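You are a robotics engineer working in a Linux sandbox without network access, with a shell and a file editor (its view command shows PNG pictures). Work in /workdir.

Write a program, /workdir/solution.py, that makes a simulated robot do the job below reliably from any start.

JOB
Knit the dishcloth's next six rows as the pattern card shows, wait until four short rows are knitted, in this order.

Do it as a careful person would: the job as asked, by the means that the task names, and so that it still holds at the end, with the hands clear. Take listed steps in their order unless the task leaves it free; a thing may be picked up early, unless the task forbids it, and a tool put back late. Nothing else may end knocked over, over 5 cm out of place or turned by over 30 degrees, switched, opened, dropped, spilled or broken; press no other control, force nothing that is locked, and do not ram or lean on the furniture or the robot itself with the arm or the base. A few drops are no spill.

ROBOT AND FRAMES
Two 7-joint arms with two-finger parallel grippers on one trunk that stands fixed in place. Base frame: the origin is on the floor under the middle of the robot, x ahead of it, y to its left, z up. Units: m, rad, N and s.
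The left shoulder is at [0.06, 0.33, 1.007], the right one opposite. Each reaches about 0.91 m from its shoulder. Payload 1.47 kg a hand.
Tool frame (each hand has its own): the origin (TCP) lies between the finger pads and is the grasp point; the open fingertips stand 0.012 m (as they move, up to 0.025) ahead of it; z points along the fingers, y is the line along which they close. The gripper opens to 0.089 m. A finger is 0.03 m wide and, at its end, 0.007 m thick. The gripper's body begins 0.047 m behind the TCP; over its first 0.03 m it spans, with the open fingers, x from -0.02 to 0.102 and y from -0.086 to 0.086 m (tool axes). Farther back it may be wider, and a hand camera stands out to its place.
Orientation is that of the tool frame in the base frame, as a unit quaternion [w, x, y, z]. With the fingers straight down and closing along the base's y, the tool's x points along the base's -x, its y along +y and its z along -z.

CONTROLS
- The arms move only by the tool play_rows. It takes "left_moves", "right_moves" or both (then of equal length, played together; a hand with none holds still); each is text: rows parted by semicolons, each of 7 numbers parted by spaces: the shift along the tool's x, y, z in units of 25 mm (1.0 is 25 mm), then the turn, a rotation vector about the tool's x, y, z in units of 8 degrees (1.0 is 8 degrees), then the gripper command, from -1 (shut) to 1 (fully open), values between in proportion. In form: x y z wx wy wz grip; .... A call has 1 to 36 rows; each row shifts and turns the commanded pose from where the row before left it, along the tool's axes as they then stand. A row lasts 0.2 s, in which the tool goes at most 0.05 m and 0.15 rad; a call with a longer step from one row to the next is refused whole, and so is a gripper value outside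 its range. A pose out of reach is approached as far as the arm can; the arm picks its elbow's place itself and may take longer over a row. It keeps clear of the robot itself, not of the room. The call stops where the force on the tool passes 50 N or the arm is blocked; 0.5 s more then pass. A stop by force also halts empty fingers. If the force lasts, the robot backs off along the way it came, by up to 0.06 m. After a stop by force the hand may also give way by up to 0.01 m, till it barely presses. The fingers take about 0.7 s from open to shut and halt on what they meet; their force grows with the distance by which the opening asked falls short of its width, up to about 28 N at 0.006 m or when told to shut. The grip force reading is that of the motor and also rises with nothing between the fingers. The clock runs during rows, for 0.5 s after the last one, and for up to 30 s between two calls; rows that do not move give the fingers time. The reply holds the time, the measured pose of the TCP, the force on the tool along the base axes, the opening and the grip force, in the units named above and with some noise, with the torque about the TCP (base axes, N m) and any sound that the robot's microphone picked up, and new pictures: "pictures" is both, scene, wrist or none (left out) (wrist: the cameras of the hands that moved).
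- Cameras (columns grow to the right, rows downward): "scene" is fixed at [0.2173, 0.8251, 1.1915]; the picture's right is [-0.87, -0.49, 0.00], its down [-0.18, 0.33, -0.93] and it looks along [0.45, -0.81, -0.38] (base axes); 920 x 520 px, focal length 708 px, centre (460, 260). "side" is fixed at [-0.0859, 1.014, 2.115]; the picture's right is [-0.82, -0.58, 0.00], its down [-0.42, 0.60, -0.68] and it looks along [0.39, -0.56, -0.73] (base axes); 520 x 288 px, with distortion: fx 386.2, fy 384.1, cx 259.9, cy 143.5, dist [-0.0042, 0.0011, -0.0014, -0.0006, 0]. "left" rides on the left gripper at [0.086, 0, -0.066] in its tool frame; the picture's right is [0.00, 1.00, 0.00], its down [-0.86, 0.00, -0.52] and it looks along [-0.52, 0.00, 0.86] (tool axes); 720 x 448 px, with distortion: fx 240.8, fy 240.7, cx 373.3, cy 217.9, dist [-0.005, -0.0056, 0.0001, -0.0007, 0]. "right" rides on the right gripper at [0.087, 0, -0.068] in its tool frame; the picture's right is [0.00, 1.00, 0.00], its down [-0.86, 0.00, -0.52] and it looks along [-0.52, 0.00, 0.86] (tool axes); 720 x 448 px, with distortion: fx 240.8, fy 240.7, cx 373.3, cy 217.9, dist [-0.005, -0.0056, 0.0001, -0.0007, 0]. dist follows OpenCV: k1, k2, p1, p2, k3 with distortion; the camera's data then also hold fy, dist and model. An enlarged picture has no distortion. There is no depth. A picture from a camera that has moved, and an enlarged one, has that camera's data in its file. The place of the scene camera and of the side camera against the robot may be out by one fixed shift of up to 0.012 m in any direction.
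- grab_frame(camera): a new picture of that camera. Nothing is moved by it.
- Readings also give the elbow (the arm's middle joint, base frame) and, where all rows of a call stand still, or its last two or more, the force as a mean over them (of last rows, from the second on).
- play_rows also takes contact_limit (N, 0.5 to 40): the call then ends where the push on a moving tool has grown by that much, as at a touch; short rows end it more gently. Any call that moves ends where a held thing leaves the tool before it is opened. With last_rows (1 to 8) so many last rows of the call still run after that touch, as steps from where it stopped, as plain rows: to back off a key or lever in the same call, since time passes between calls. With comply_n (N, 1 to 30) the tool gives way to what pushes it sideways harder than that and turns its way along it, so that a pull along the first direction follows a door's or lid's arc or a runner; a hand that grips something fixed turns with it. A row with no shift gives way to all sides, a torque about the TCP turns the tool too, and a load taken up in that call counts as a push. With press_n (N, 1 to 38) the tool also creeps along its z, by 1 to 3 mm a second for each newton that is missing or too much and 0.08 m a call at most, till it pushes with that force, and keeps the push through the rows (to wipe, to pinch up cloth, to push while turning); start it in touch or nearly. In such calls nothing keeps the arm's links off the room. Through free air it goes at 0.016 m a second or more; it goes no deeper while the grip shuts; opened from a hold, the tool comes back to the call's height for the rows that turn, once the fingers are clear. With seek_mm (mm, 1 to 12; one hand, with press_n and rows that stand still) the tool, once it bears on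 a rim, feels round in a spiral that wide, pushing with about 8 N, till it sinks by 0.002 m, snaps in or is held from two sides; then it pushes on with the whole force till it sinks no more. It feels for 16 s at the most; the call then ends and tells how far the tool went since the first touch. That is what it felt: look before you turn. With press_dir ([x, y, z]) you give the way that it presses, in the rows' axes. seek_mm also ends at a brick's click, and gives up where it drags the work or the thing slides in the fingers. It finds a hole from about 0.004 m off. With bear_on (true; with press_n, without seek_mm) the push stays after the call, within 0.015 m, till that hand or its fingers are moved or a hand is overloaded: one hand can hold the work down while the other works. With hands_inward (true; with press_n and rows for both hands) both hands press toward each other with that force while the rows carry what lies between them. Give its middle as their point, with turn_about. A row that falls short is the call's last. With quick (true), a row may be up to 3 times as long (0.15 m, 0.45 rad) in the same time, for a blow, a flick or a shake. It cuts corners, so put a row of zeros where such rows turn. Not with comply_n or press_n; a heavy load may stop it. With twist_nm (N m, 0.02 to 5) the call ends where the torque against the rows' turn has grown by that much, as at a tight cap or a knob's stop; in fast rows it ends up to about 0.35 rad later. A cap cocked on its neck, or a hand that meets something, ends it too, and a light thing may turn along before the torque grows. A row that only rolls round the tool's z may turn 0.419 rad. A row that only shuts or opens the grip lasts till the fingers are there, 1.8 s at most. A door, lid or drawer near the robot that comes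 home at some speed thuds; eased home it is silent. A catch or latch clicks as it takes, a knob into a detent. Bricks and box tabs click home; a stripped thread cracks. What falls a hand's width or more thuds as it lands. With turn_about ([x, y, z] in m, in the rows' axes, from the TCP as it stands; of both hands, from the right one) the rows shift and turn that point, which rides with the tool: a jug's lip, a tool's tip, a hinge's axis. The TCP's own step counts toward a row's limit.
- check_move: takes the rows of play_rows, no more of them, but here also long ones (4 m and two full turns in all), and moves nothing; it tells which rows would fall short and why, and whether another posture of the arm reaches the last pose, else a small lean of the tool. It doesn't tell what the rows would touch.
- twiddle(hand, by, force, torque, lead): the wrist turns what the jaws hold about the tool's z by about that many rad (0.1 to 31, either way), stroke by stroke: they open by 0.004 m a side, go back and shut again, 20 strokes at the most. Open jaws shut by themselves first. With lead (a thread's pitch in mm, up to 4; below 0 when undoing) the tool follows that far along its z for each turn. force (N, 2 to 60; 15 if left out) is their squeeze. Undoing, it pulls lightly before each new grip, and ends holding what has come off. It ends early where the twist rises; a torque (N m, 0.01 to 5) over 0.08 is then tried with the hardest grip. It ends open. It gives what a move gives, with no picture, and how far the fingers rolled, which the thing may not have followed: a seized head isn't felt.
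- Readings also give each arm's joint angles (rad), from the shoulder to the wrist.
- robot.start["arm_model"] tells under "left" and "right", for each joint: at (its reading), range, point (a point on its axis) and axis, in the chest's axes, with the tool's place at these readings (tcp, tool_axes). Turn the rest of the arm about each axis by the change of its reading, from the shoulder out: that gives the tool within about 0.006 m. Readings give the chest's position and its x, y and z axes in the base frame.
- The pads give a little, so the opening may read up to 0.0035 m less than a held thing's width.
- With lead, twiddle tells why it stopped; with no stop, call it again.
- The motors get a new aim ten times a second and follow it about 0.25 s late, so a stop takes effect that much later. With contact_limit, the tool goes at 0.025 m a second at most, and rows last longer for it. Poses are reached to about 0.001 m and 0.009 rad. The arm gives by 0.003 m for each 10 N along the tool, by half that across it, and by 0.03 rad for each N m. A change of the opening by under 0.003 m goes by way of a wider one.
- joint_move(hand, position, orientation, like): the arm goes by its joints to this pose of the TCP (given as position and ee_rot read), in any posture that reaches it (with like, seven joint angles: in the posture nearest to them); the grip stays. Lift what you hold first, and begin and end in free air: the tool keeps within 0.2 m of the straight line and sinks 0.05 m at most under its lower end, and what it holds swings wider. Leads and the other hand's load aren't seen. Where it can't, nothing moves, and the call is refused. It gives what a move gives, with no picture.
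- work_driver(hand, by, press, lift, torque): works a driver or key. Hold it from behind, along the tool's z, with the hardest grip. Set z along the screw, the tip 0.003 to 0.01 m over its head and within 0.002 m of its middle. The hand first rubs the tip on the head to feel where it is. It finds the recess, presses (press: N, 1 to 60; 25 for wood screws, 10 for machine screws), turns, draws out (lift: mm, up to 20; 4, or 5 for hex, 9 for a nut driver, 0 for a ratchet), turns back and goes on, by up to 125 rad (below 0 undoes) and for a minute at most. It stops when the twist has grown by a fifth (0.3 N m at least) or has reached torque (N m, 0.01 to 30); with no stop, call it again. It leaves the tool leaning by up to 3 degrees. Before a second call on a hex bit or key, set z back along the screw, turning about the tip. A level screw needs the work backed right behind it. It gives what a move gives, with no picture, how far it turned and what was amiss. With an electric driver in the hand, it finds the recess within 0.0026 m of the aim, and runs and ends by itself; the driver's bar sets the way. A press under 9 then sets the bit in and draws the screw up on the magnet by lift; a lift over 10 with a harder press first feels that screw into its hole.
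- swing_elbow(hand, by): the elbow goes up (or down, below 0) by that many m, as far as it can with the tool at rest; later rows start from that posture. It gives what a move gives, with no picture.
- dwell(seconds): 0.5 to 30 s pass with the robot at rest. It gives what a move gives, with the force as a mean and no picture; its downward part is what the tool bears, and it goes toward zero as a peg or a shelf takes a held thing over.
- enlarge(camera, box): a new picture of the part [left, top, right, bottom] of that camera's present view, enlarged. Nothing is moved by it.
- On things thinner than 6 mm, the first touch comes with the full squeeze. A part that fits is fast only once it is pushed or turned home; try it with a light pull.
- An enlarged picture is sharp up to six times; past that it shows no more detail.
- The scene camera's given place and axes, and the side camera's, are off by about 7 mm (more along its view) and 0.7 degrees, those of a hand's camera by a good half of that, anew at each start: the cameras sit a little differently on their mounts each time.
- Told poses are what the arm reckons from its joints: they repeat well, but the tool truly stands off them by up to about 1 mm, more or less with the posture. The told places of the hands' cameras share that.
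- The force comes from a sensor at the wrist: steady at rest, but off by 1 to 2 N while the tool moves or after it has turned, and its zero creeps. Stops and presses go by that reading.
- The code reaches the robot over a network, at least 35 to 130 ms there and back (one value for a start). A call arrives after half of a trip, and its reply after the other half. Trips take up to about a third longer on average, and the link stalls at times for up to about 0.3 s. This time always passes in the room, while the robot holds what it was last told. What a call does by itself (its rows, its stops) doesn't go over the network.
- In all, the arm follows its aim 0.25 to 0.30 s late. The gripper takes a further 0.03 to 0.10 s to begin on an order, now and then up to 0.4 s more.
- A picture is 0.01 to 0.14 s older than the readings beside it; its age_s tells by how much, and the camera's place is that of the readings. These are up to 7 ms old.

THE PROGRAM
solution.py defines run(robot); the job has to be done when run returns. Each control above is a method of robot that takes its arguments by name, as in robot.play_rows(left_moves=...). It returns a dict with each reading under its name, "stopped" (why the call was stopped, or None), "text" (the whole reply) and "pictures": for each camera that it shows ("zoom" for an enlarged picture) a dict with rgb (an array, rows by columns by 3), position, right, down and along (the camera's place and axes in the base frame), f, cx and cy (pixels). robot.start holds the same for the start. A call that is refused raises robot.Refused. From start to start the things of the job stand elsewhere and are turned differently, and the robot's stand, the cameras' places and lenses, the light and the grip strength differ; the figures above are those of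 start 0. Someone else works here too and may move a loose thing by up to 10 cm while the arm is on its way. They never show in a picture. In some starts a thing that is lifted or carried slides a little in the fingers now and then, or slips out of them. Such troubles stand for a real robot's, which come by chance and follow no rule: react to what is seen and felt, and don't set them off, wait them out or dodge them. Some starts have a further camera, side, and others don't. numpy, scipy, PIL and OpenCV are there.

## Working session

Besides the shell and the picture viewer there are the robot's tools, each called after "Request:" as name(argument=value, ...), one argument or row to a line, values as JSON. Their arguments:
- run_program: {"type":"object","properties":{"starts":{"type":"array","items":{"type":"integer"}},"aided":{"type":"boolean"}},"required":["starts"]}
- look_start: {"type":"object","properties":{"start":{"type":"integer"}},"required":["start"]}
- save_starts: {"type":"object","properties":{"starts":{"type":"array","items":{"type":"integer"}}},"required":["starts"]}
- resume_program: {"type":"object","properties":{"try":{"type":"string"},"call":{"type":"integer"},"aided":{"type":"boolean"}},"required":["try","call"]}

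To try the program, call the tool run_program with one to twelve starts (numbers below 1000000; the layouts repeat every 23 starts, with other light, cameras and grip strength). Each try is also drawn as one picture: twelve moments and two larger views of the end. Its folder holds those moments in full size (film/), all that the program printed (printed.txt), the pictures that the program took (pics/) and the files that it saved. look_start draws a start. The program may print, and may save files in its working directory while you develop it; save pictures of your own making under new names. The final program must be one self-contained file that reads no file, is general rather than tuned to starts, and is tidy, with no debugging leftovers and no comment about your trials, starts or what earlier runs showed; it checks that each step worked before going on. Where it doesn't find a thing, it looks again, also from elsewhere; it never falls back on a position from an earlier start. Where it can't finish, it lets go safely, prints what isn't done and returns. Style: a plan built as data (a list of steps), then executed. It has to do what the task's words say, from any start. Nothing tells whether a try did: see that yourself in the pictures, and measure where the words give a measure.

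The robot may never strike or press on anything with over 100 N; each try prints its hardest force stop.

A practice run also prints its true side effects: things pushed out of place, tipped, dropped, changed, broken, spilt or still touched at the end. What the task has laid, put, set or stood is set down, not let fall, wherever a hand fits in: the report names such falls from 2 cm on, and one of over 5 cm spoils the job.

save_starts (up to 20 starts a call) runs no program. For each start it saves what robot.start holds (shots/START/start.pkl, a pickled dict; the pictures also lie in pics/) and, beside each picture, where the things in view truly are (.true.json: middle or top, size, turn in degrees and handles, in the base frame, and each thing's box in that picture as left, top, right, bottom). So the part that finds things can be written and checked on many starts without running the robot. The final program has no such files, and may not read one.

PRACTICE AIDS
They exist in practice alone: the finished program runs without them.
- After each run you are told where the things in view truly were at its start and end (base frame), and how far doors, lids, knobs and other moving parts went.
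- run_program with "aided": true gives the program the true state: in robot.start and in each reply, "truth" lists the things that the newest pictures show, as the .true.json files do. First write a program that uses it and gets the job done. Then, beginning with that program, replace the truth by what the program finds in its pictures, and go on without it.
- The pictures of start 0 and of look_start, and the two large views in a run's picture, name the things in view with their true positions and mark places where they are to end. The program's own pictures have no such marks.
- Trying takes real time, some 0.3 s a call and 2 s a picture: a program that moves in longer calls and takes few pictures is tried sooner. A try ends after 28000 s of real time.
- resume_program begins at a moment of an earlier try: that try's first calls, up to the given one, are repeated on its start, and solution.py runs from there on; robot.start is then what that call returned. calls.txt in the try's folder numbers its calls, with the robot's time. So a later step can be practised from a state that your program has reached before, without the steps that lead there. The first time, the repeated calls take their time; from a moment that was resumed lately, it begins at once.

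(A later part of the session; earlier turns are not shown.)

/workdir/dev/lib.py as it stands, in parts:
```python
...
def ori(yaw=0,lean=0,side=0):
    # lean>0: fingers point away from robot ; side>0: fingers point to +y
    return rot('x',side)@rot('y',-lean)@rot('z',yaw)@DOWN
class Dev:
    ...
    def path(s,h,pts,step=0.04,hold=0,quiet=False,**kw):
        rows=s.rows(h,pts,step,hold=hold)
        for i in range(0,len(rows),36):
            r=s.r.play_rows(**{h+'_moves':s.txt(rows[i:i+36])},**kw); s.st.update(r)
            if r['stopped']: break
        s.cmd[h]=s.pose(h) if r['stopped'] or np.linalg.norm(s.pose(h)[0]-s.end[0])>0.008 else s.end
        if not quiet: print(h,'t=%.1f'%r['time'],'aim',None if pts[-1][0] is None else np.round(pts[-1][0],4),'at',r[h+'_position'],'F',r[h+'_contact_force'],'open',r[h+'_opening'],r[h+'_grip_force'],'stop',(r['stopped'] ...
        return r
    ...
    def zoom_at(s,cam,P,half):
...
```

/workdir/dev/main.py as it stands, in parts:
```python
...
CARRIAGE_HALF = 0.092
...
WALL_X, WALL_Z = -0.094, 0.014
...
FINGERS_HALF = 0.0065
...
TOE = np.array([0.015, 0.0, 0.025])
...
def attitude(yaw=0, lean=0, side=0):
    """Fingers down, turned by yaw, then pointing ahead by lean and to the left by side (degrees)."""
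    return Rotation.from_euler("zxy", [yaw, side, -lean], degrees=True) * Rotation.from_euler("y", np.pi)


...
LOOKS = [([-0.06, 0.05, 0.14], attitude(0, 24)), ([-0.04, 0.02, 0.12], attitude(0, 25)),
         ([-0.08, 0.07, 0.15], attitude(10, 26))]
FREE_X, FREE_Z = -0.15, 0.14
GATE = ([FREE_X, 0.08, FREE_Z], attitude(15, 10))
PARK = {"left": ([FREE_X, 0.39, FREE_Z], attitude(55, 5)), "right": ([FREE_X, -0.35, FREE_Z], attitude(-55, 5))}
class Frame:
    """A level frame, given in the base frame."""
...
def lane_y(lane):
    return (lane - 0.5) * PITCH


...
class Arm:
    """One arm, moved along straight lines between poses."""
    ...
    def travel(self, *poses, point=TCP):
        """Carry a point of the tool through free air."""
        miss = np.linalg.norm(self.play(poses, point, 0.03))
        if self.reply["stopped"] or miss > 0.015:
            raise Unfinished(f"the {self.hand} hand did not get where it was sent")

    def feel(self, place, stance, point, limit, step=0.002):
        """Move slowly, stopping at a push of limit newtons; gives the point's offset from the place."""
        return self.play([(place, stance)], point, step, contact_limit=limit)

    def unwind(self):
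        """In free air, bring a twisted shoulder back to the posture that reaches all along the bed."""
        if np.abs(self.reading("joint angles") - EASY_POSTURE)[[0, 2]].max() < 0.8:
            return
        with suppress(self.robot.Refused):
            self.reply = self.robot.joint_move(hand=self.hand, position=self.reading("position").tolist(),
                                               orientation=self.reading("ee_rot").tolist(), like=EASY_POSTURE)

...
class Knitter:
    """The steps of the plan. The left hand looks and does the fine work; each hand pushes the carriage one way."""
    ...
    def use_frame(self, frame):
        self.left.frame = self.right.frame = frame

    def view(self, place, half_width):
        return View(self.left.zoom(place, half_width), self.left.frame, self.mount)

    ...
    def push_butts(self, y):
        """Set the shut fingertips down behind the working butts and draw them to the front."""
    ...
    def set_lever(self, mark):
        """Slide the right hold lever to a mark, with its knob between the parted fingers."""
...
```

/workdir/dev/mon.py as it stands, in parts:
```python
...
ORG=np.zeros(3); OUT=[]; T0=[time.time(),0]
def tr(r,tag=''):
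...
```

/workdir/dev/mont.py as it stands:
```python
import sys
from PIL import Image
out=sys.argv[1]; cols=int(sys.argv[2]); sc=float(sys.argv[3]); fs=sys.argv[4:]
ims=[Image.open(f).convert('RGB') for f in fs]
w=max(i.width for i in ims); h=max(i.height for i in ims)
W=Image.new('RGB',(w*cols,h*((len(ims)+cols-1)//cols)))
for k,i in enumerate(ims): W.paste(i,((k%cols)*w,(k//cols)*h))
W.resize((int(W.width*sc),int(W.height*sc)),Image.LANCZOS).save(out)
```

```bash
cd /workdir && cat dev/mon.py; cat dev/lib.py | head -80; for r in runs/027_*; do ls $r/pics | grep zoom.png | tail -1 | sed "s|^|$r/pics/|"; done > /tmp/l.txt; python dev/mont.py pics/a.png 4 0.55 $(cat /tmp/l.txt); cat runs/027_*/printed.txt
```

```text
import time
ORG=np.zeros(3); OUT=[]; T0=[time.time(),0]
def tr(r,tag=''):
    T={t['name']:t for t in r.get('truth') or []}
    s='%s t=%.1f '%(tag,r.get('time',0))
    for n in ('yarn clip','cast-on comb',"comb's hanging weight"):
        if n in T: s+='| %s %s %s '%(','.join(str(int(round(v*1000))) for v in T[n]['centre']-ORG),T[n].get('yaw',''),T[n].get('tilt',''))
    if 'orange clip jaw' in T: s+='| jaw %s %s'%(T['orange clip jaw']['now'],T['orange clip jaw']['axis'])
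    s+=' %s'%([l for l in r['text'].split('\n') if 'heard' in l] or '')
    OUT.append(s); open('log.txt','w').write('\n'.join(OUT)+'\n')
import numpy as np, json, pickle
from scipy.spatial.transform import Rotation as Rot
def quat2R(q): return Rot.from_quat([q[1],q[2],q[3],q[0]]).as_matrix()
def R2quat(R):
    q=Rot.from_matrix(R).as_quat(); return [q[3],q[0],q[1],q[2]]
DOWN=np.array([[-1.,0,0],[0,1,0],[0,0,-1]])
def rot(ax,deg): return Rot.from_euler(ax,deg,degrees=True).as_matrix()
def ori(yaw=0,lean=0,side=0):
    # lean>0: fingers point away from robot ; side>0: fingers point to +y
    return rot('x',side)@rot('y',-lean)@rot('z',yaw)@DOWN
class Dev:
    def __init__(s,robot):
        s.r=robot; s.st=dict(robot.start)
        s.grip={h:min(1,max(-1,s.st[h+'_opening']/0.0888*2-1)) for h in('left','right')}
    def pose(s,h): return np.array(s.st[h+'_position']),quat2R(s.st[h+'_ee_rot'])
    def rows(s,h,pts,step=0.04,turn=0.13,hold=0):
        if not hasattr(s,'cmd'): s.cmd={}
        p,R=s.cmd.get(h) or s.pose(h); out=[]
        for (q,Q,g) in pts:
            q=p if q is None else np.array(q,float); Q=R if Q is None else Q
            if g is not None: s.grip[h]=g
            rv=Rot.from_matrix(R.T@Q).as_rotvec()
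            n=max(1,int(np.ceil(max(np.linalg.norm(q-p)/step,np.linalg.norm(rv)/turn))))
            d=(q-p)/n; dR=Rot.from_rotvec(rv/n).as_matrix()
            for i in range(n):
                out.append(list(R.T@d/0.025)+list(np.degrees(rv/n)/8)+[s.grip[h]]); R=R@dR
            p=q
        s.end=(p,R)
        out+=[[0]*6+[s.grip[h]]]*hold
        return out
    def txt(s,rows): return '; '.join(' '.join('%.5f'%v for v in r) for r in rows)
    def go(s,h,p=None,R=None,g=None,step=0.04,hold=0,quiet=False,**kw):
        return s.path(h,[(p,R,g)],step,hold,quiet,**kw)
    def path(s,h,pts,step=0.04,hold=0,quiet=False,**kw):
        rows=s.rows(h,pts,step,hold=hold)
        for i in range(0,len(rows),36):
            r=s.r.play_rows(**{h+'_moves':s.txt(rows[i:i+36])},**kw); s.st.update(r)
            if r['stopped']: break
        s.cmd[h]=s.pose(h) if r['stopped'] or np.linalg.norm(s.pose(h)[0]-s.end[0])>0.008 else s.end
        if not quiet: print(h,'t=%.1f'%r['time'],'aim',None if pts[-1][0] is None else np.round(pts[-1][0],4),'at',r[h+'_position'],'F',r[h+'_contact_force'],'open',r[h+'_opening'],r[h+'_grip_force'],'stop',(r['stopped'] or '')[:70],[l for l in r['text'].split('\n') if 'sound' in l or 'heard' in l])
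        return r
    def check(s,h,pts):
        g=dict(s.grip); rows=s.rows(h,pts,step=0.1,turn=0.4); s.grip=g
        return s.r.check_move(**{h+'_moves':s.txt(rows)})['text']
    def zoom_at(s,cam,P,half):
        if cam in('left','right'):
            p,R=s.pose(cam); c0=s.cam0(cam); pos=p+R@c0[0]; A=R@c0[1]; c=c0[2]
        else:
            c=s.fixed(cam); pos=c['position']; A=np.array([c['right'],c['down'],c['along']]).T
        v=A.T@(np.array(P)-pos); u=c['cx']+c['f']*v[0]/v[2]; w=c['cy']+c['f']*v[1]/v[2]
        H,W=c['rgb'].shape[:2]
        hw=min(W/2,max(W/12,c['f']*half/v[2])); hh=hw*H/W
        u=np.clip(u,hw,W-hw); w=np.clip(w,hh,H-hh)
        return s.r.enlarge(camera=cam,box=[int(u-hw),int(w-hh),int(u+hw),int(w+hh)])
    def fixed(s,cam):
        if not hasattr(s,'_f'): s._f={}
        if cam not in s._f:
            s._f[cam]=s.r.start['pictures'][cam] if cam in s.r.start.get('pictures',{}) else s.r.grab_frame(camera=cam)['pictures'][cam]
        return s._f[cam]
    def cam0(s,cam):
        if not hasattr(s,'_c'): s._c={}
        if cam not in s._c:
            if cam in s.r.start.get('pictures',{}):
                c=s.r.start['pictures'][cam]; p=np.array(s.r.start[cam+'_position']); R=quat2R(s.r.start[cam+'_ee_rot'])
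            else:
                c=s.r.grab_frame(camera=cam)['pictures'][cam]; p,R=s.pose(cam)
            s._c[cam]=(R.T@(c['position']-p),R.T@np.array([c['right'],c['down'],c['along']]).T,c)
        return s._c[cam]
def show_truth(r):
    T=r.get('truth') or []
    print('  truth:',[(t['name'].replace(' needle',''),t.get('now')) for t in T if 'now' in t and not('needle' in t['name'] and t['now']==0)])
```

View /workdir/pics/a.png

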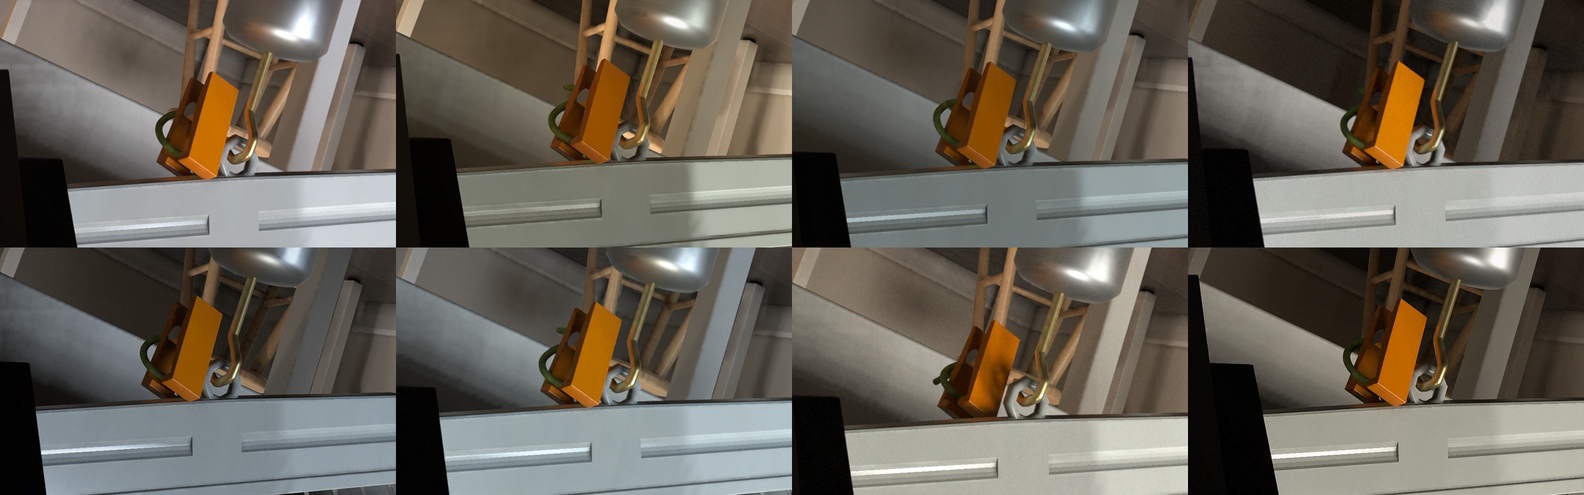

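```bash
cd /workdir && for r in 025_start3 025_start47 026_start24 020_start24; do echo == $r; tail -12 runs/$r/solution.py | cut -c1-200; cut -c1-120 runs/$r/log.txt | head -32; done
```

```text
== 025_start3
    arm.feel([behind, y, low], stance, TOE, 3)
    for x in np.linspace(behind,front,6)[1:]:
        t=time.time(); arm.feel([x,y,low],stance,TOE,5,step=0.00036); 
    x=front+0.007
    arm.travel(([x, y, low + 0.003], stance), ([x, y, 0.02], stance), ([0.0, y, 0.05], stance), point=TOE)
    k.set_lever('II')
    stance=attitude(65,15,-15); corner=TOE-[0,FINGERS_HALF,0]; y0=k.carriage+0.112
    arm.travel(GATE,PARK['left']); tr(arm.reply,'pushed'); arm.travel(([WALL_X,y0,0.12],stance),point=corner); arm.unwind(); arm.travel(([WALL_X,y0,WALL_Z],stance),point=corner)
    for y in (0.208,0.2,0.19,0.17,0.0):
        t=time.time(); arm.feel([WALL_X,y+CARRIAGE_HALF,WALL_Z],stance,corner,30,step=0.016); tr(arm.reply,'%.0f real %.1f'%(y*1000,time.time()-t))
    arm.travel(([WALL_X,0.12,WALL_Z],stance),([WALL_X,0.12,0.1],stance),point=corner); arm.travel(PARK['left'])
    tr(arm.reply,'passed')
start t=0.0 | -69,-8,700 124.0 110 | -67,15,668 -91.0 0 | jaw 17.3 [-0.01, 0.94, -0.35] 
pushed t=78.2  
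208 real 5.5 t=86.1  
200 real 2.4 t=87.5  
190 real 1.7 t=88.9  
170 real 3.8 t=90.7  
0 real 21.7 t=98.5  
passed t=103.1  
== 025_start47
    arm.feel([behind, y, low], stance, TOE, 3)
    for x in np.linspace(behind,front,6)[1:]:
        t=time.time(); arm.feel([x,y,low],stance,TOE,5,step=0.00036); 
    x=front+0.007
    arm.travel(([x, y, low + 0.003], stance), ([x, y, 0.02], stance), ([0.0, y, 0.05], stance), point=TOE)
    k.set_lever('II')
    stance=attitude(65,15,-15); corner=TOE-[0,FINGERS_HALF,0]; y0=k.carriage+0.112
    arm.travel(GATE,PARK['left']); tr(arm.reply,'pushed'); arm.travel(([WALL_X,y0,0.12],stance),point=corner); arm.unwind(); arm.travel(([WALL_X,y0,WALL_Z],stance),point=corner)
    for y in (0.208,0.2,0.19,0.17,0.0):
        t=time.time(); arm.feel([WALL_X,y+CARRIAGE_HALF,WALL_Z],stance,corner,30,step=0.016); tr(arm.reply,'%.0f real %.1f'%(y*1000,time.time()-t))
    arm.travel(([WALL_X,0.12,WALL_Z],stance),([WALL_X,0.12,0.1],stance),point=corner); arm.travel(PARK['left'])
    tr(arm.reply,'passed')
start t=0.0 | -69,-8,700 124.0 110 | -67,15,668 -91.0 0 | jaw 17.3 [-0.01, 0.94, -0.35] 
== 026_start24
    M=np.array([0.575,0,0]); ORG[:]=M
    robot.start['pictures']=dict(left=robot.grab_frame(camera='left')['pictures']['left'])
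    arm=Arm(robot,'left'); arm.frame=Frame([0.572,0.0,0.8039],np.radians(-0.25))
    d=Dev(robot); C=M+[-0.066,0.006,0.698]
    d.path('right',[(M+[-0.215,-0.2,0.92],ori(0,30),-1),(M+[-0.17,-0.12,0.74],ori(30,50),-1),(M+[-0.115,-0.045,0.71],ori(55,45),-1)],hold=2)
    tr(d.zoom_at('right',C,0.02),'start')
    arm.feel([0.0025,lane_y(15),-0.0055],attitude(0,28),TOE,5); tr(arm.reply,'pushed')
    tr(d.zoom_at('right',C,0.02),'zoom')
    for i in range(150):
        tr(robot.check_move(left_moves='0 0 0 0 0 0 -1'),'%d'%i)
    tr(robot.dwell(seconds=0.5))
    tr(d.zoom_at('right',C,0.02),'zoom')
start t=0.0 | -69,-8,700 124.0 110 | -69,20,720 -91.0 22  
pushed t=38.4  
zoom t=0.0  
0 t=0.0  
1 t=0.0  
2 t=0.0  
3 t=0.0  
4 t=0.0  
5 t=0.0  
6 t=0.0  
7 t=0.0  
8 t=0.0  
9 t=0.0  
10 t=0.0  
11 t=0.0  
12 t=0.0  
13 t=0.0  
14 t=0.0  
15 t=0.0  
16 t=0.0  
17 t=0.0  
18 t=0.0  
19 t=0.0  
20 t=0.0  
21 t=0.0  
22 t=0.0  
23 t=0.0  
24 t=0.0  
25 t=0.0  
26 t=0.0  
27 t=0.0  
28 t=0.0  
== 020_start24
    arm.travel(LOOKS[0])
    k.push_butts(lane_y(15))
    rest(4,3)
    tr(d.zoom_at('right',C,0.05),'zoom')
    k.set_lever('II')
    rest(2,3)
    stance=attitude(65,15,-15); corner=TOE-[0,FINGERS_HALF,0]
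    arm.travel(GATE,PARK['left']); arm.travel(([WALL_X,0.3885,0.12],stance),point=corner); arm.unwind(); arm.travel(([WALL_X,0.3885,WALL_Z],stance),point=corner)
    for y in np.r_[0.28,0.27,np.arange(0.25,0.0,-0.04)]:
        arm.feel([WALL_X,y+CARRIAGE_HALF,WALL_Z],stance,corner,30,step=0.016)
    rest(3,3)
    tr(d.zoom_at('right',C,0.05),'zoom')
zoom t=0.0 | 506,-8,700 124.0 110 | 516,-3,707   | jaw 17.3 [-0.01, 0.94, -0.35] 
rest real 3.8 t=7.4 | 506,-8,700 124.0 110 | 516,-3,707   | jaw 17.3 [-0.01, 0.94, -0.35] 
rest real 4.2 t=11.0 | 506,-8,700 124.0 110 | 516,-3,707   | jaw 17.3 [-0.01, 0.94, -0.35] 
rest real 3.1 t=14.5 | 506,-8,700 124.0 110 | 516,-3,707   | jaw 17.3 [-0.01, 0.94, -0.35] 
rest real 4.1 t=18.1 | 506,-8,700 124.0 110 | 516,-3,707   | jaw 17.3 [-0.01, 0.94, -0.35] 
rest real 24.6 t=43.6 | 506,-8,700 124.0 110 | 516,-3,707   | jaw 17.3 [-0.01, 0.94, -0.35] 
rest real 23.3 t=69.2 | 506,-8,700 124.0 110 | 516,-3,707   | jaw 17.3 [-0.01, 0.94, -0.35] 
go [-60.  50. 140.] real 3.2 t=71.4 | 506,-8,700 124.0 110 | 516,-3,707   | jaw 17.3 [-0.01, 0.94, -0.35] 
go [30. 94. 30.] real 2.2 t=73.4  
feel [55. 94.  8.] real 3.0 t=76.2  
feel [55. 94. -6.] real 3.2 t=78.7  
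feel [ 2. 94. -6.] real 18.4 t=85.0  
go [ 0. 94. 50.] real 5.9 t=86.8  
rest real 3.0 t=90.4  
rest real 3.8 t=93.9  
rest real 2.8 t=97.5  
rest real 3.8 t=101.0  
zoom t=0.0  
go [  1. 155.  40.] real 3.5 t=105.1  
feel [  1. 170.  32.] real 2.3 t=107.1  
feel [  1. 180.  17.] real 2.6 t=110.1  
feel [-22. 180.  17.] real 5.8 t=115.6  ['heard: click']
feel [-12. 179.  20.] real 2.4 t=117.4  
go [-12. 155.  45.] real 1.3 t=118.8  
go [-40.  50.  70.] real 1.7 t=120.6  
rest real 2.8 t=124.2  
rest real 3.7 t=127.7  
go [-150.  390.  140.] real 5.0 t=132.7 | 509,3,696 -176.0 89 | 518,5,705   | jaw 17.1 [-0.02, 1.0, 0.02] 
go [-94. 388. 120.] real 2.2 t=134.3 | 509,3,696 -176.0 89 | 518,5,705   | jaw 17.1 [-0.02, 1.0, 0.02] 
go [-94. 388.  14.] real 2.3 t=138.0 | 509,3,696 -176.0 89 | 518,5,705   | jaw 17.1 [-0.02, 1.0, 0.02] 
feel [-94. 372.  14.] real 1.9 t=139.6 | 509,3,696 -176.0 89 | 518,5,705   | jaw 17.1 [-0.02, 1.0, 0.02] 
feel [-94. 362.  14.] real 1.8 t=141.0 | 509,3,696 -176.0 89 | 518,5,705   | jaw 17.1 [-0.02, 1.0, 0.02] 
```

```bash
cd /workdir && grep -h -A3 "unwind" runs/028_start9[67]/log.txt | cut -c1-150 | head -40; grep -h "feel \[-94. 186\|feel \[ -94. -138" runs/028_start*/log.txt | sed 's/.* q //' | sort | uniq -c | sort -k3 | tail -50
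```

```text
   unwind right [   0.1 -499.  1245.1] [  50.  -360.1 1303. ] tool moved [0.3 0.1 0.1] [ 0.1 -0.2 -0.6  2.4  0.3  0.9 -2.7] 104.5
   r t=106.2 go   [ -94.  -338.5   50. ] miss [-0.5 -0.1 -0.6] F [0. 0. 0.] q [ 0.2 -0.1 -0.6  2.4  0.5  0.7 -2.9] ez 1.30  
   r t=108.8 feel [ -94.  -338.5   14. ] miss [0.3 0.5 0.1] F [0.1 0.  0. ] q [ 0.2  0.1 -0.6  2.4  0.7  0.6 -3. ] ez 1.30  
   r t=131.0 feel [-94. 186.  14.] miss [ 1.4 -1.9  1.2] F [ 0.5 -2.8  0.4] q [ 0.9  0.3 -0.2  2.2  0.2  0.3 -1.4] ez 1.27  
--
   unwind left [  70.9  244.9 1291.9] [ 105.9  280.  1297. ] tool moved [ 0.5 -0.1  0.1] [ 0.9  0.1 -0.1  2.1 -0.2  0.9 -2. ] 218.9
   l t=220.7 go   [-60.  50. 140.] miss [-0.6 -0.3 -0.1] F [ 0.6 -0.6 -0.5] q [ 0.8  0.2 -0.1  1.9 -0.4  0.7 -2.1] ez 1.28  
read_carriage view 16 -227.5
read_needles view 17 eeeeeeoowwwwwwwwwwwwweeeee
--
   unwind right [  20.  -434.  1283.1] [  50.9 -359.1 1303. ] tool moved [-0.2  0.2 -0.4] [ 0.1 -0.2 -0.6  2.4  0.3  0.9 -2.7] 228.4
   r t=230.0 go   [ -94.  -339.5   50. ] miss [ 0.2 -0.3  0.5] F [ 0.   0.4 -0.1] q [ 0.2 -0.  -0.6  2.4  0.5  0.7 -2.9] ez 1.30  
   r t=232.6 feel [ -94.  -339.5   14. ] miss [ 0.2 -0.1 -0.4] F [ 0.1 -0.5 -0.3] q [ 0.2  0.1 -0.6  2.4  0.7  0.6 -3. ] ez 1.30  
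   r t=254.8 feel [-94. 186.  14.] miss [-0.2 -1.   0.4] F [ 1.  -3.   1.2] q [ 0.9  0.3 -0.1  2.2  0.2  0.3 -1.4] ez 1.27  
--
   unwind left [ 101.1  274.9 1297.1] [ 107.1  281.  1297.1] tool moved [-0.6 -0.1  0.3] [ 0.8  0.1  0.   2.1 -0.2  0.9 -2. ] 318.6
   l t=320.4 go   [-60.  50. 140.] miss [ 0.8 -0.2  0.1] F [ 0.6 -0.3  0.6] q [ 0.8  0.2 -0.   1.9 -0.4  0.7 -2.1] ez 1.28  
read_carriage view 23 -228.5
read_needles view 24 eeeeeeoooowwwwwwwwwwweeeee
--
   unwind right [  22.1 -428.8 1285. ] [  50.  -359.  1302.9] tool moved [-0.4 -0.2 -0.2] [ 0.1 -0.2 -0.6  2.4  0.3  0.8 -2.7] 328.1
   r t=329.7 go   [ -94.  -340.5   50. ] miss [-0.1  0.6 -0.1] F [ 0.1  0.2 -0.1] q [ 0.2 -0.  -0.6  2.4  0.5  0.7 -2.9] ez 1.30  
   r t=332.3 feel [ -94.  -340.5   14. ] miss [0.8 0.2 0.3] F [ 0.2 -0.1  0.1] q [ 0.2  0.1 -0.6  2.4  0.7  0.6 -3. ] ez 1.30  
   r t=354.4 feel [-94. 186.  14.] miss [-1.4 -1.4  2.1] F [ 1.2 -3.4  0.4] q [ 0.9  0.3 -0.1  2.2  0.2  0.3 -1.4] ez 1.27  
--
   unwind left [  91.1  393.  1296. ] [  48.   333.9 1304. ] tool moved [-0.2  0.3 -0.3] [ 0.5 -0.2  0.   2.4 -0.1  0.8 -2.2] 12.6
   l t=14.5 go   [-120.   50.  180.] miss [ 0.3 -0.5  0.6] F [-0.1  0.6  0.4] q [ 0.5 -0.2  0.1  2.4 -0.4  0.7 -2.3] ez 1.30  
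match_caps view 0 (array([-13.8,  15.2,   5. ]), np.float64(0.65), 23)
   l t=16.8 go   [ 0. 50. 70.] miss [ 0.1 -0.4 -0.4] F [-0.1  0.2 -0.4] q [ 0.5  0.3  0.1  2.  -0.8  0.9 -1.8] ez 1.27  
--
   unwind left [  80.1  405.1 1294.1] [  37.9  342.  1304. ] tool moved [ 0.5  0.1 -0.3] [ 0.5 -0.3  0.   2.4 -0.1  0.8 -2.3] 224.7
   l t=226.6 go   [-60.  50. 140.] miss [-0.3  0.2  0. ] F [1.8 0.3 1.3] q [ 0.5 -0.1  0.   2.3 -0.4  0.6 -2.3] ez 1.30  
read_carriage view 16 -227.0
read_needles view 17 eeeeeeoowwwwwwwwwwwwweeeee
--
   unwind right [  25.  -493.9 1252.9] [  21.1 -361.  1300. ] tool moved [0.2 0.5 0. ] [ 0.3 -0.3 -0.4  2.5  0.2  0.7 -2.3] 234.7
   r t=236.4 go   [ -94. -339.   50.] miss [-0.5  0.2 -0.5] F [-0.1 -0.2 -0.3] q [ 0.4 -0.2 -0.4  2.6  0.4  0.5 -2.4] ez 1.30  
   r t=239.1 feel [ -94. -339.   14.] miss [-0.6 -0.5  1.2] F [0.1 0.1 0.1] q [ 0.4 -0.1 -0.4  2.6  0.6  0.4 -2.6] ez 1.30  
   r t=261.3 feel [-94. 186.  14.] miss [ 1.3 -2.9 -0.2] F [ 1.1 -3.   1.8] q [ 1.1  0.7 -0.2  1.7  0.2  0.5 -1.2] ez 1.21  
      1 [ 0.7  0.4 -0.1  2.1  0.3  0.3 -1.6] ez 1.26  
      1 [ 0.8  0.3 -0.1  2.2  0.1  0.3 -1.4] ez 1.27  
      1 [ 0.8  0.4 -0.2  2.1  0.3  0.3 -1.7] ez 1.26  
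      1 [ 0.8  0.4 -0.2  2.1  0.4  0.3 -1.7] ez 1.26  
      1 [ 0.8  0.5 -0.1  2.   0.2  0.3 -1.5] ez 1.25  
      2 [ 0.9  0.3 -0.1  2.2  0.2  0.3 -1.4] ez 1.27  
      1 [ 0.9  0.3 -0.2  2.2  0.2  0.3 -1.4] ez 1.27  
      1 [ 0.9  0.6 -0.2  1.7  0.3  0.5 -1.5] ez 1.21  
      1 [ 0.9  0.6 -0.2  1.8  0.4  0.4 -1.7] ez 1.23  
      2 [ 0.9  0.6 -0.3  1.7  0.4  0.5 -1.6] ez 1.21  
      1 [ 0.9  0.8 -0.2  1.5  0.3  0.6 -1.4] ez 1.19  
      1 [ 1.   0.3 -0.2  2.2  0.3  0.3 -1.5] ez 1.27  
      1 [ 1.   0.4 -0.2  2.   0.1  0.3 -1.3] ez 1.25  
      1 [ 1.   0.4 -0.3  2.   0.4  0.4 -1.6] ez 1.25  
      1 [ 1.   0.7 -0.4  1.7  0.5  0.5 -1.7] ez 1.21  
      1 [ 1.   0.8 -0.2  1.5  0.2  0.6 -1.3] ez 1.19  
      1 [ 1.   0.8 -0.2  1.5  0.3  0.6 -1.5] ez 1.18  ['heard: thud']
      1 [ 1.   0.9 -0.2  1.3  0.3  0.7 -1.4] ez 1.16  
      1 [ 1.1  0.5 -0.4  2.   0.5  0.4 -1.7] ez 1.25  
      2 [ 1.1  0.6 -0.5  1.8  0.6  0.5 -1.8] ez 1.22  
      1 [ 1.1  0.7 -0.2  1.7  0.2  0.5 -1.2] ez 1.21  
      1 [ 1.1  0.7 -0.3  1.6  0.2  0.5 -1.2] ez 1.21  
      1 [ 1.1  0.7 -0.5  1.6  0.6  0.6 -1.7] ez 1.20  
      1 [ 1.1  0.8 -0.3  1.5  0.3  0.6 -1.3] ez 1.18  
      1 [ 1.1  0.8 -0.4  1.5  0.5  0.6 -1.5] ez 1.18  
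      1 [ 1.1  0.8 -0.4  1.5  0.5  0.6 -1.6] ez 1.18  
      1 [ 1.1  0.8 -0.5  1.5  0.5  0.6 -1.6] ez 1.18  
      1 [ 1.1  0.9 -0.2  1.2  0.2  0.7 -1.2] ez 1.15  
      1 [ 1.1  0.9 -0.3  1.2  0.3  0.7 -1.3] ez 1.15  
      1 [ 1.1  0.9 -0.5  1.2  0.5  0.7 -1.5] ez 1.14  
      1 [ 1.1  0.9 -0.5  1.2  0.6  0.7 -1.5] ez 1.14  
      1 [ 1.2  0.7 -0.6  1.6  0.8  0.6 -1.8] ez 1.19  
      1 [ 1.2  0.8 -0.5  1.4  0.6  0.6 -1.6] ez 1.17  
      1 [ 1.3  0.4 -0.5  2.1  0.6  0.3 -1.7] ez 1.26  
      1 [ 1.3  0.7 -0.4  1.6  0.4  0.5 -1.4] ez 1.20  
      1 [ 1.3  0.7 -0.5  1.6  0.4  0.5 -1.4] ez 1.20  
      1 [ 1.3  0.7 -0.5  1.7  0.4  0.5 -1.4] ez 1.20  
      1 [ 1.3  0.8 -0.6  1.5  0.7  0.6 -1.5] ez 1.17  
      1 [ 1.4  1.  -0.7  1.2  0.8  0.8 -1.5] ez 1.12  
      1 [ 1.6  0.9 -0.8  1.6  0.9  0.7 -1.6] ez 1.17  
      1 [ 3.1 -1.  -1.9  1.8 -1.4  0.9 -0.4] ez 1.14  
```

```bash
cd /workdir && python - <<'EOF'
s=open('dev/main.py').read()
old=s[s.index('        """In free air, bring a twisted shoulder'):s.index("        with suppress(self.robot.Refused):")]
s=s.replace(old,'        """In free air, bring the arm back to the posture that reaches all along the bed."""\n')
open('dev/main.py','w').write(s)
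EOF
cat > dev/x13.py <<'EOF'
_play=Arm.play
def play(s,poses,point,step,**o):
    m=_play(s,poses,point,step,**o)
    if 'thud' in s.reply['text']: tr(s.reply,'THUD %s'%np.round(np.array(poses[-1][0])*1000))
    return m
Arm.play=play
def setup(robot):
    M=np.array([t for t in robot.start['truth'] if t['name']=='knitting machine'][0]['centre']); M[2]=0; ORG[:]=M
    k=Knitter(robot); k.bed=Frame(M+[-0.0025,0.0,0.8035],0); k.use_frame(k.bed); k.carriage=0.276
    k.find_carriage=lambda near:None
    k.right.travel(PARK['right']); k.left.travel(GATE); k.left.unwind(); k.left.travel(LOOKS[0])
    return k,M
def look(k,M,tag):
    d=Dev(k.robot); d.st.update(k.right.reply)
    d.path('right',[(M+[-0.215,-0.2,0.92],ori(0,30),-1),(M+[-0.175,-0.09,0.76],ori(30,50),-1)],hold=2,quiet=True)
    tr(d.zoom_at('right',M+[-0.066,0.006,0.698],0.05),tag)
    k.right.reply=d.path('right',[(M+[-0.215,-0.2,0.92],ori(0,30),-1)],hold=2,quiet=True)
    k.right.travel(PARK['right'])
def one_pass(k,goal,step):
    arm=k.left if goal<k.carriage else k.right; side=arm.side
    stance=attitude(65*side,15,-15*side); corner=TOE-[0,side*FINGERS_HALF,0]; y0=k.carriage+side*0.112
    arm.travel(PARK[arm.hand]); arm.travel(([WALL_X,y0,0.12],stance),point=corner); arm.unwind(); arm.travel(([WALL_X,y0,WALL_Z],stance),point=corner)
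    tr(arm.reply,'before')
    arm.feel([WALL_X,y0-side*0.025,WALL_Z],stance,corner,30,step=0.016)
    t=time.time(); arm.play([([WALL_X,goal+side*CARRIAGE_HALF,WALL_Z],stance)],corner,step)
    tr(arm.reply,'pass real %.0f %s %s'%(time.time()-t,arm.reply['stopped'],[x['now'] for x in arm.reply['truth'] if x['name']=='carriage']))
    arm.travel(([WALL_X,goal+side*0.11,WALL_Z],stance),([WALL_X,goal+side*0.11,0.06],stance),point=corner); arm.travel(([FREE_X,goal+side*0.16,FREE_Z],PARK[arm.hand][1]),PARK[arm.hand])
    k.carriage=goal; tr(arm.reply,'after')
def run(robot):
    k,M=setup(robot); k.push_butts(lane_y(15)); k.set_lever('II'); k.left.travel(LOOKS[0],GATE)
    for i in range(2):
        one_pass(k,-0.23,0.02); one_pass(k,0.278,0.02); look(k,M,'LOOK%d'%i)
    k.left.travel(GATE,([-0.10,0.06,0.07],attitude(0,22))); k.view([-0.06,0.05,-0.02],0.075); k.left.travel(GATE)
EOF
cat dev/main.py dev/lib.py dev/mon.py dev/x13.py > solution.py
```

```text
(no output)
```

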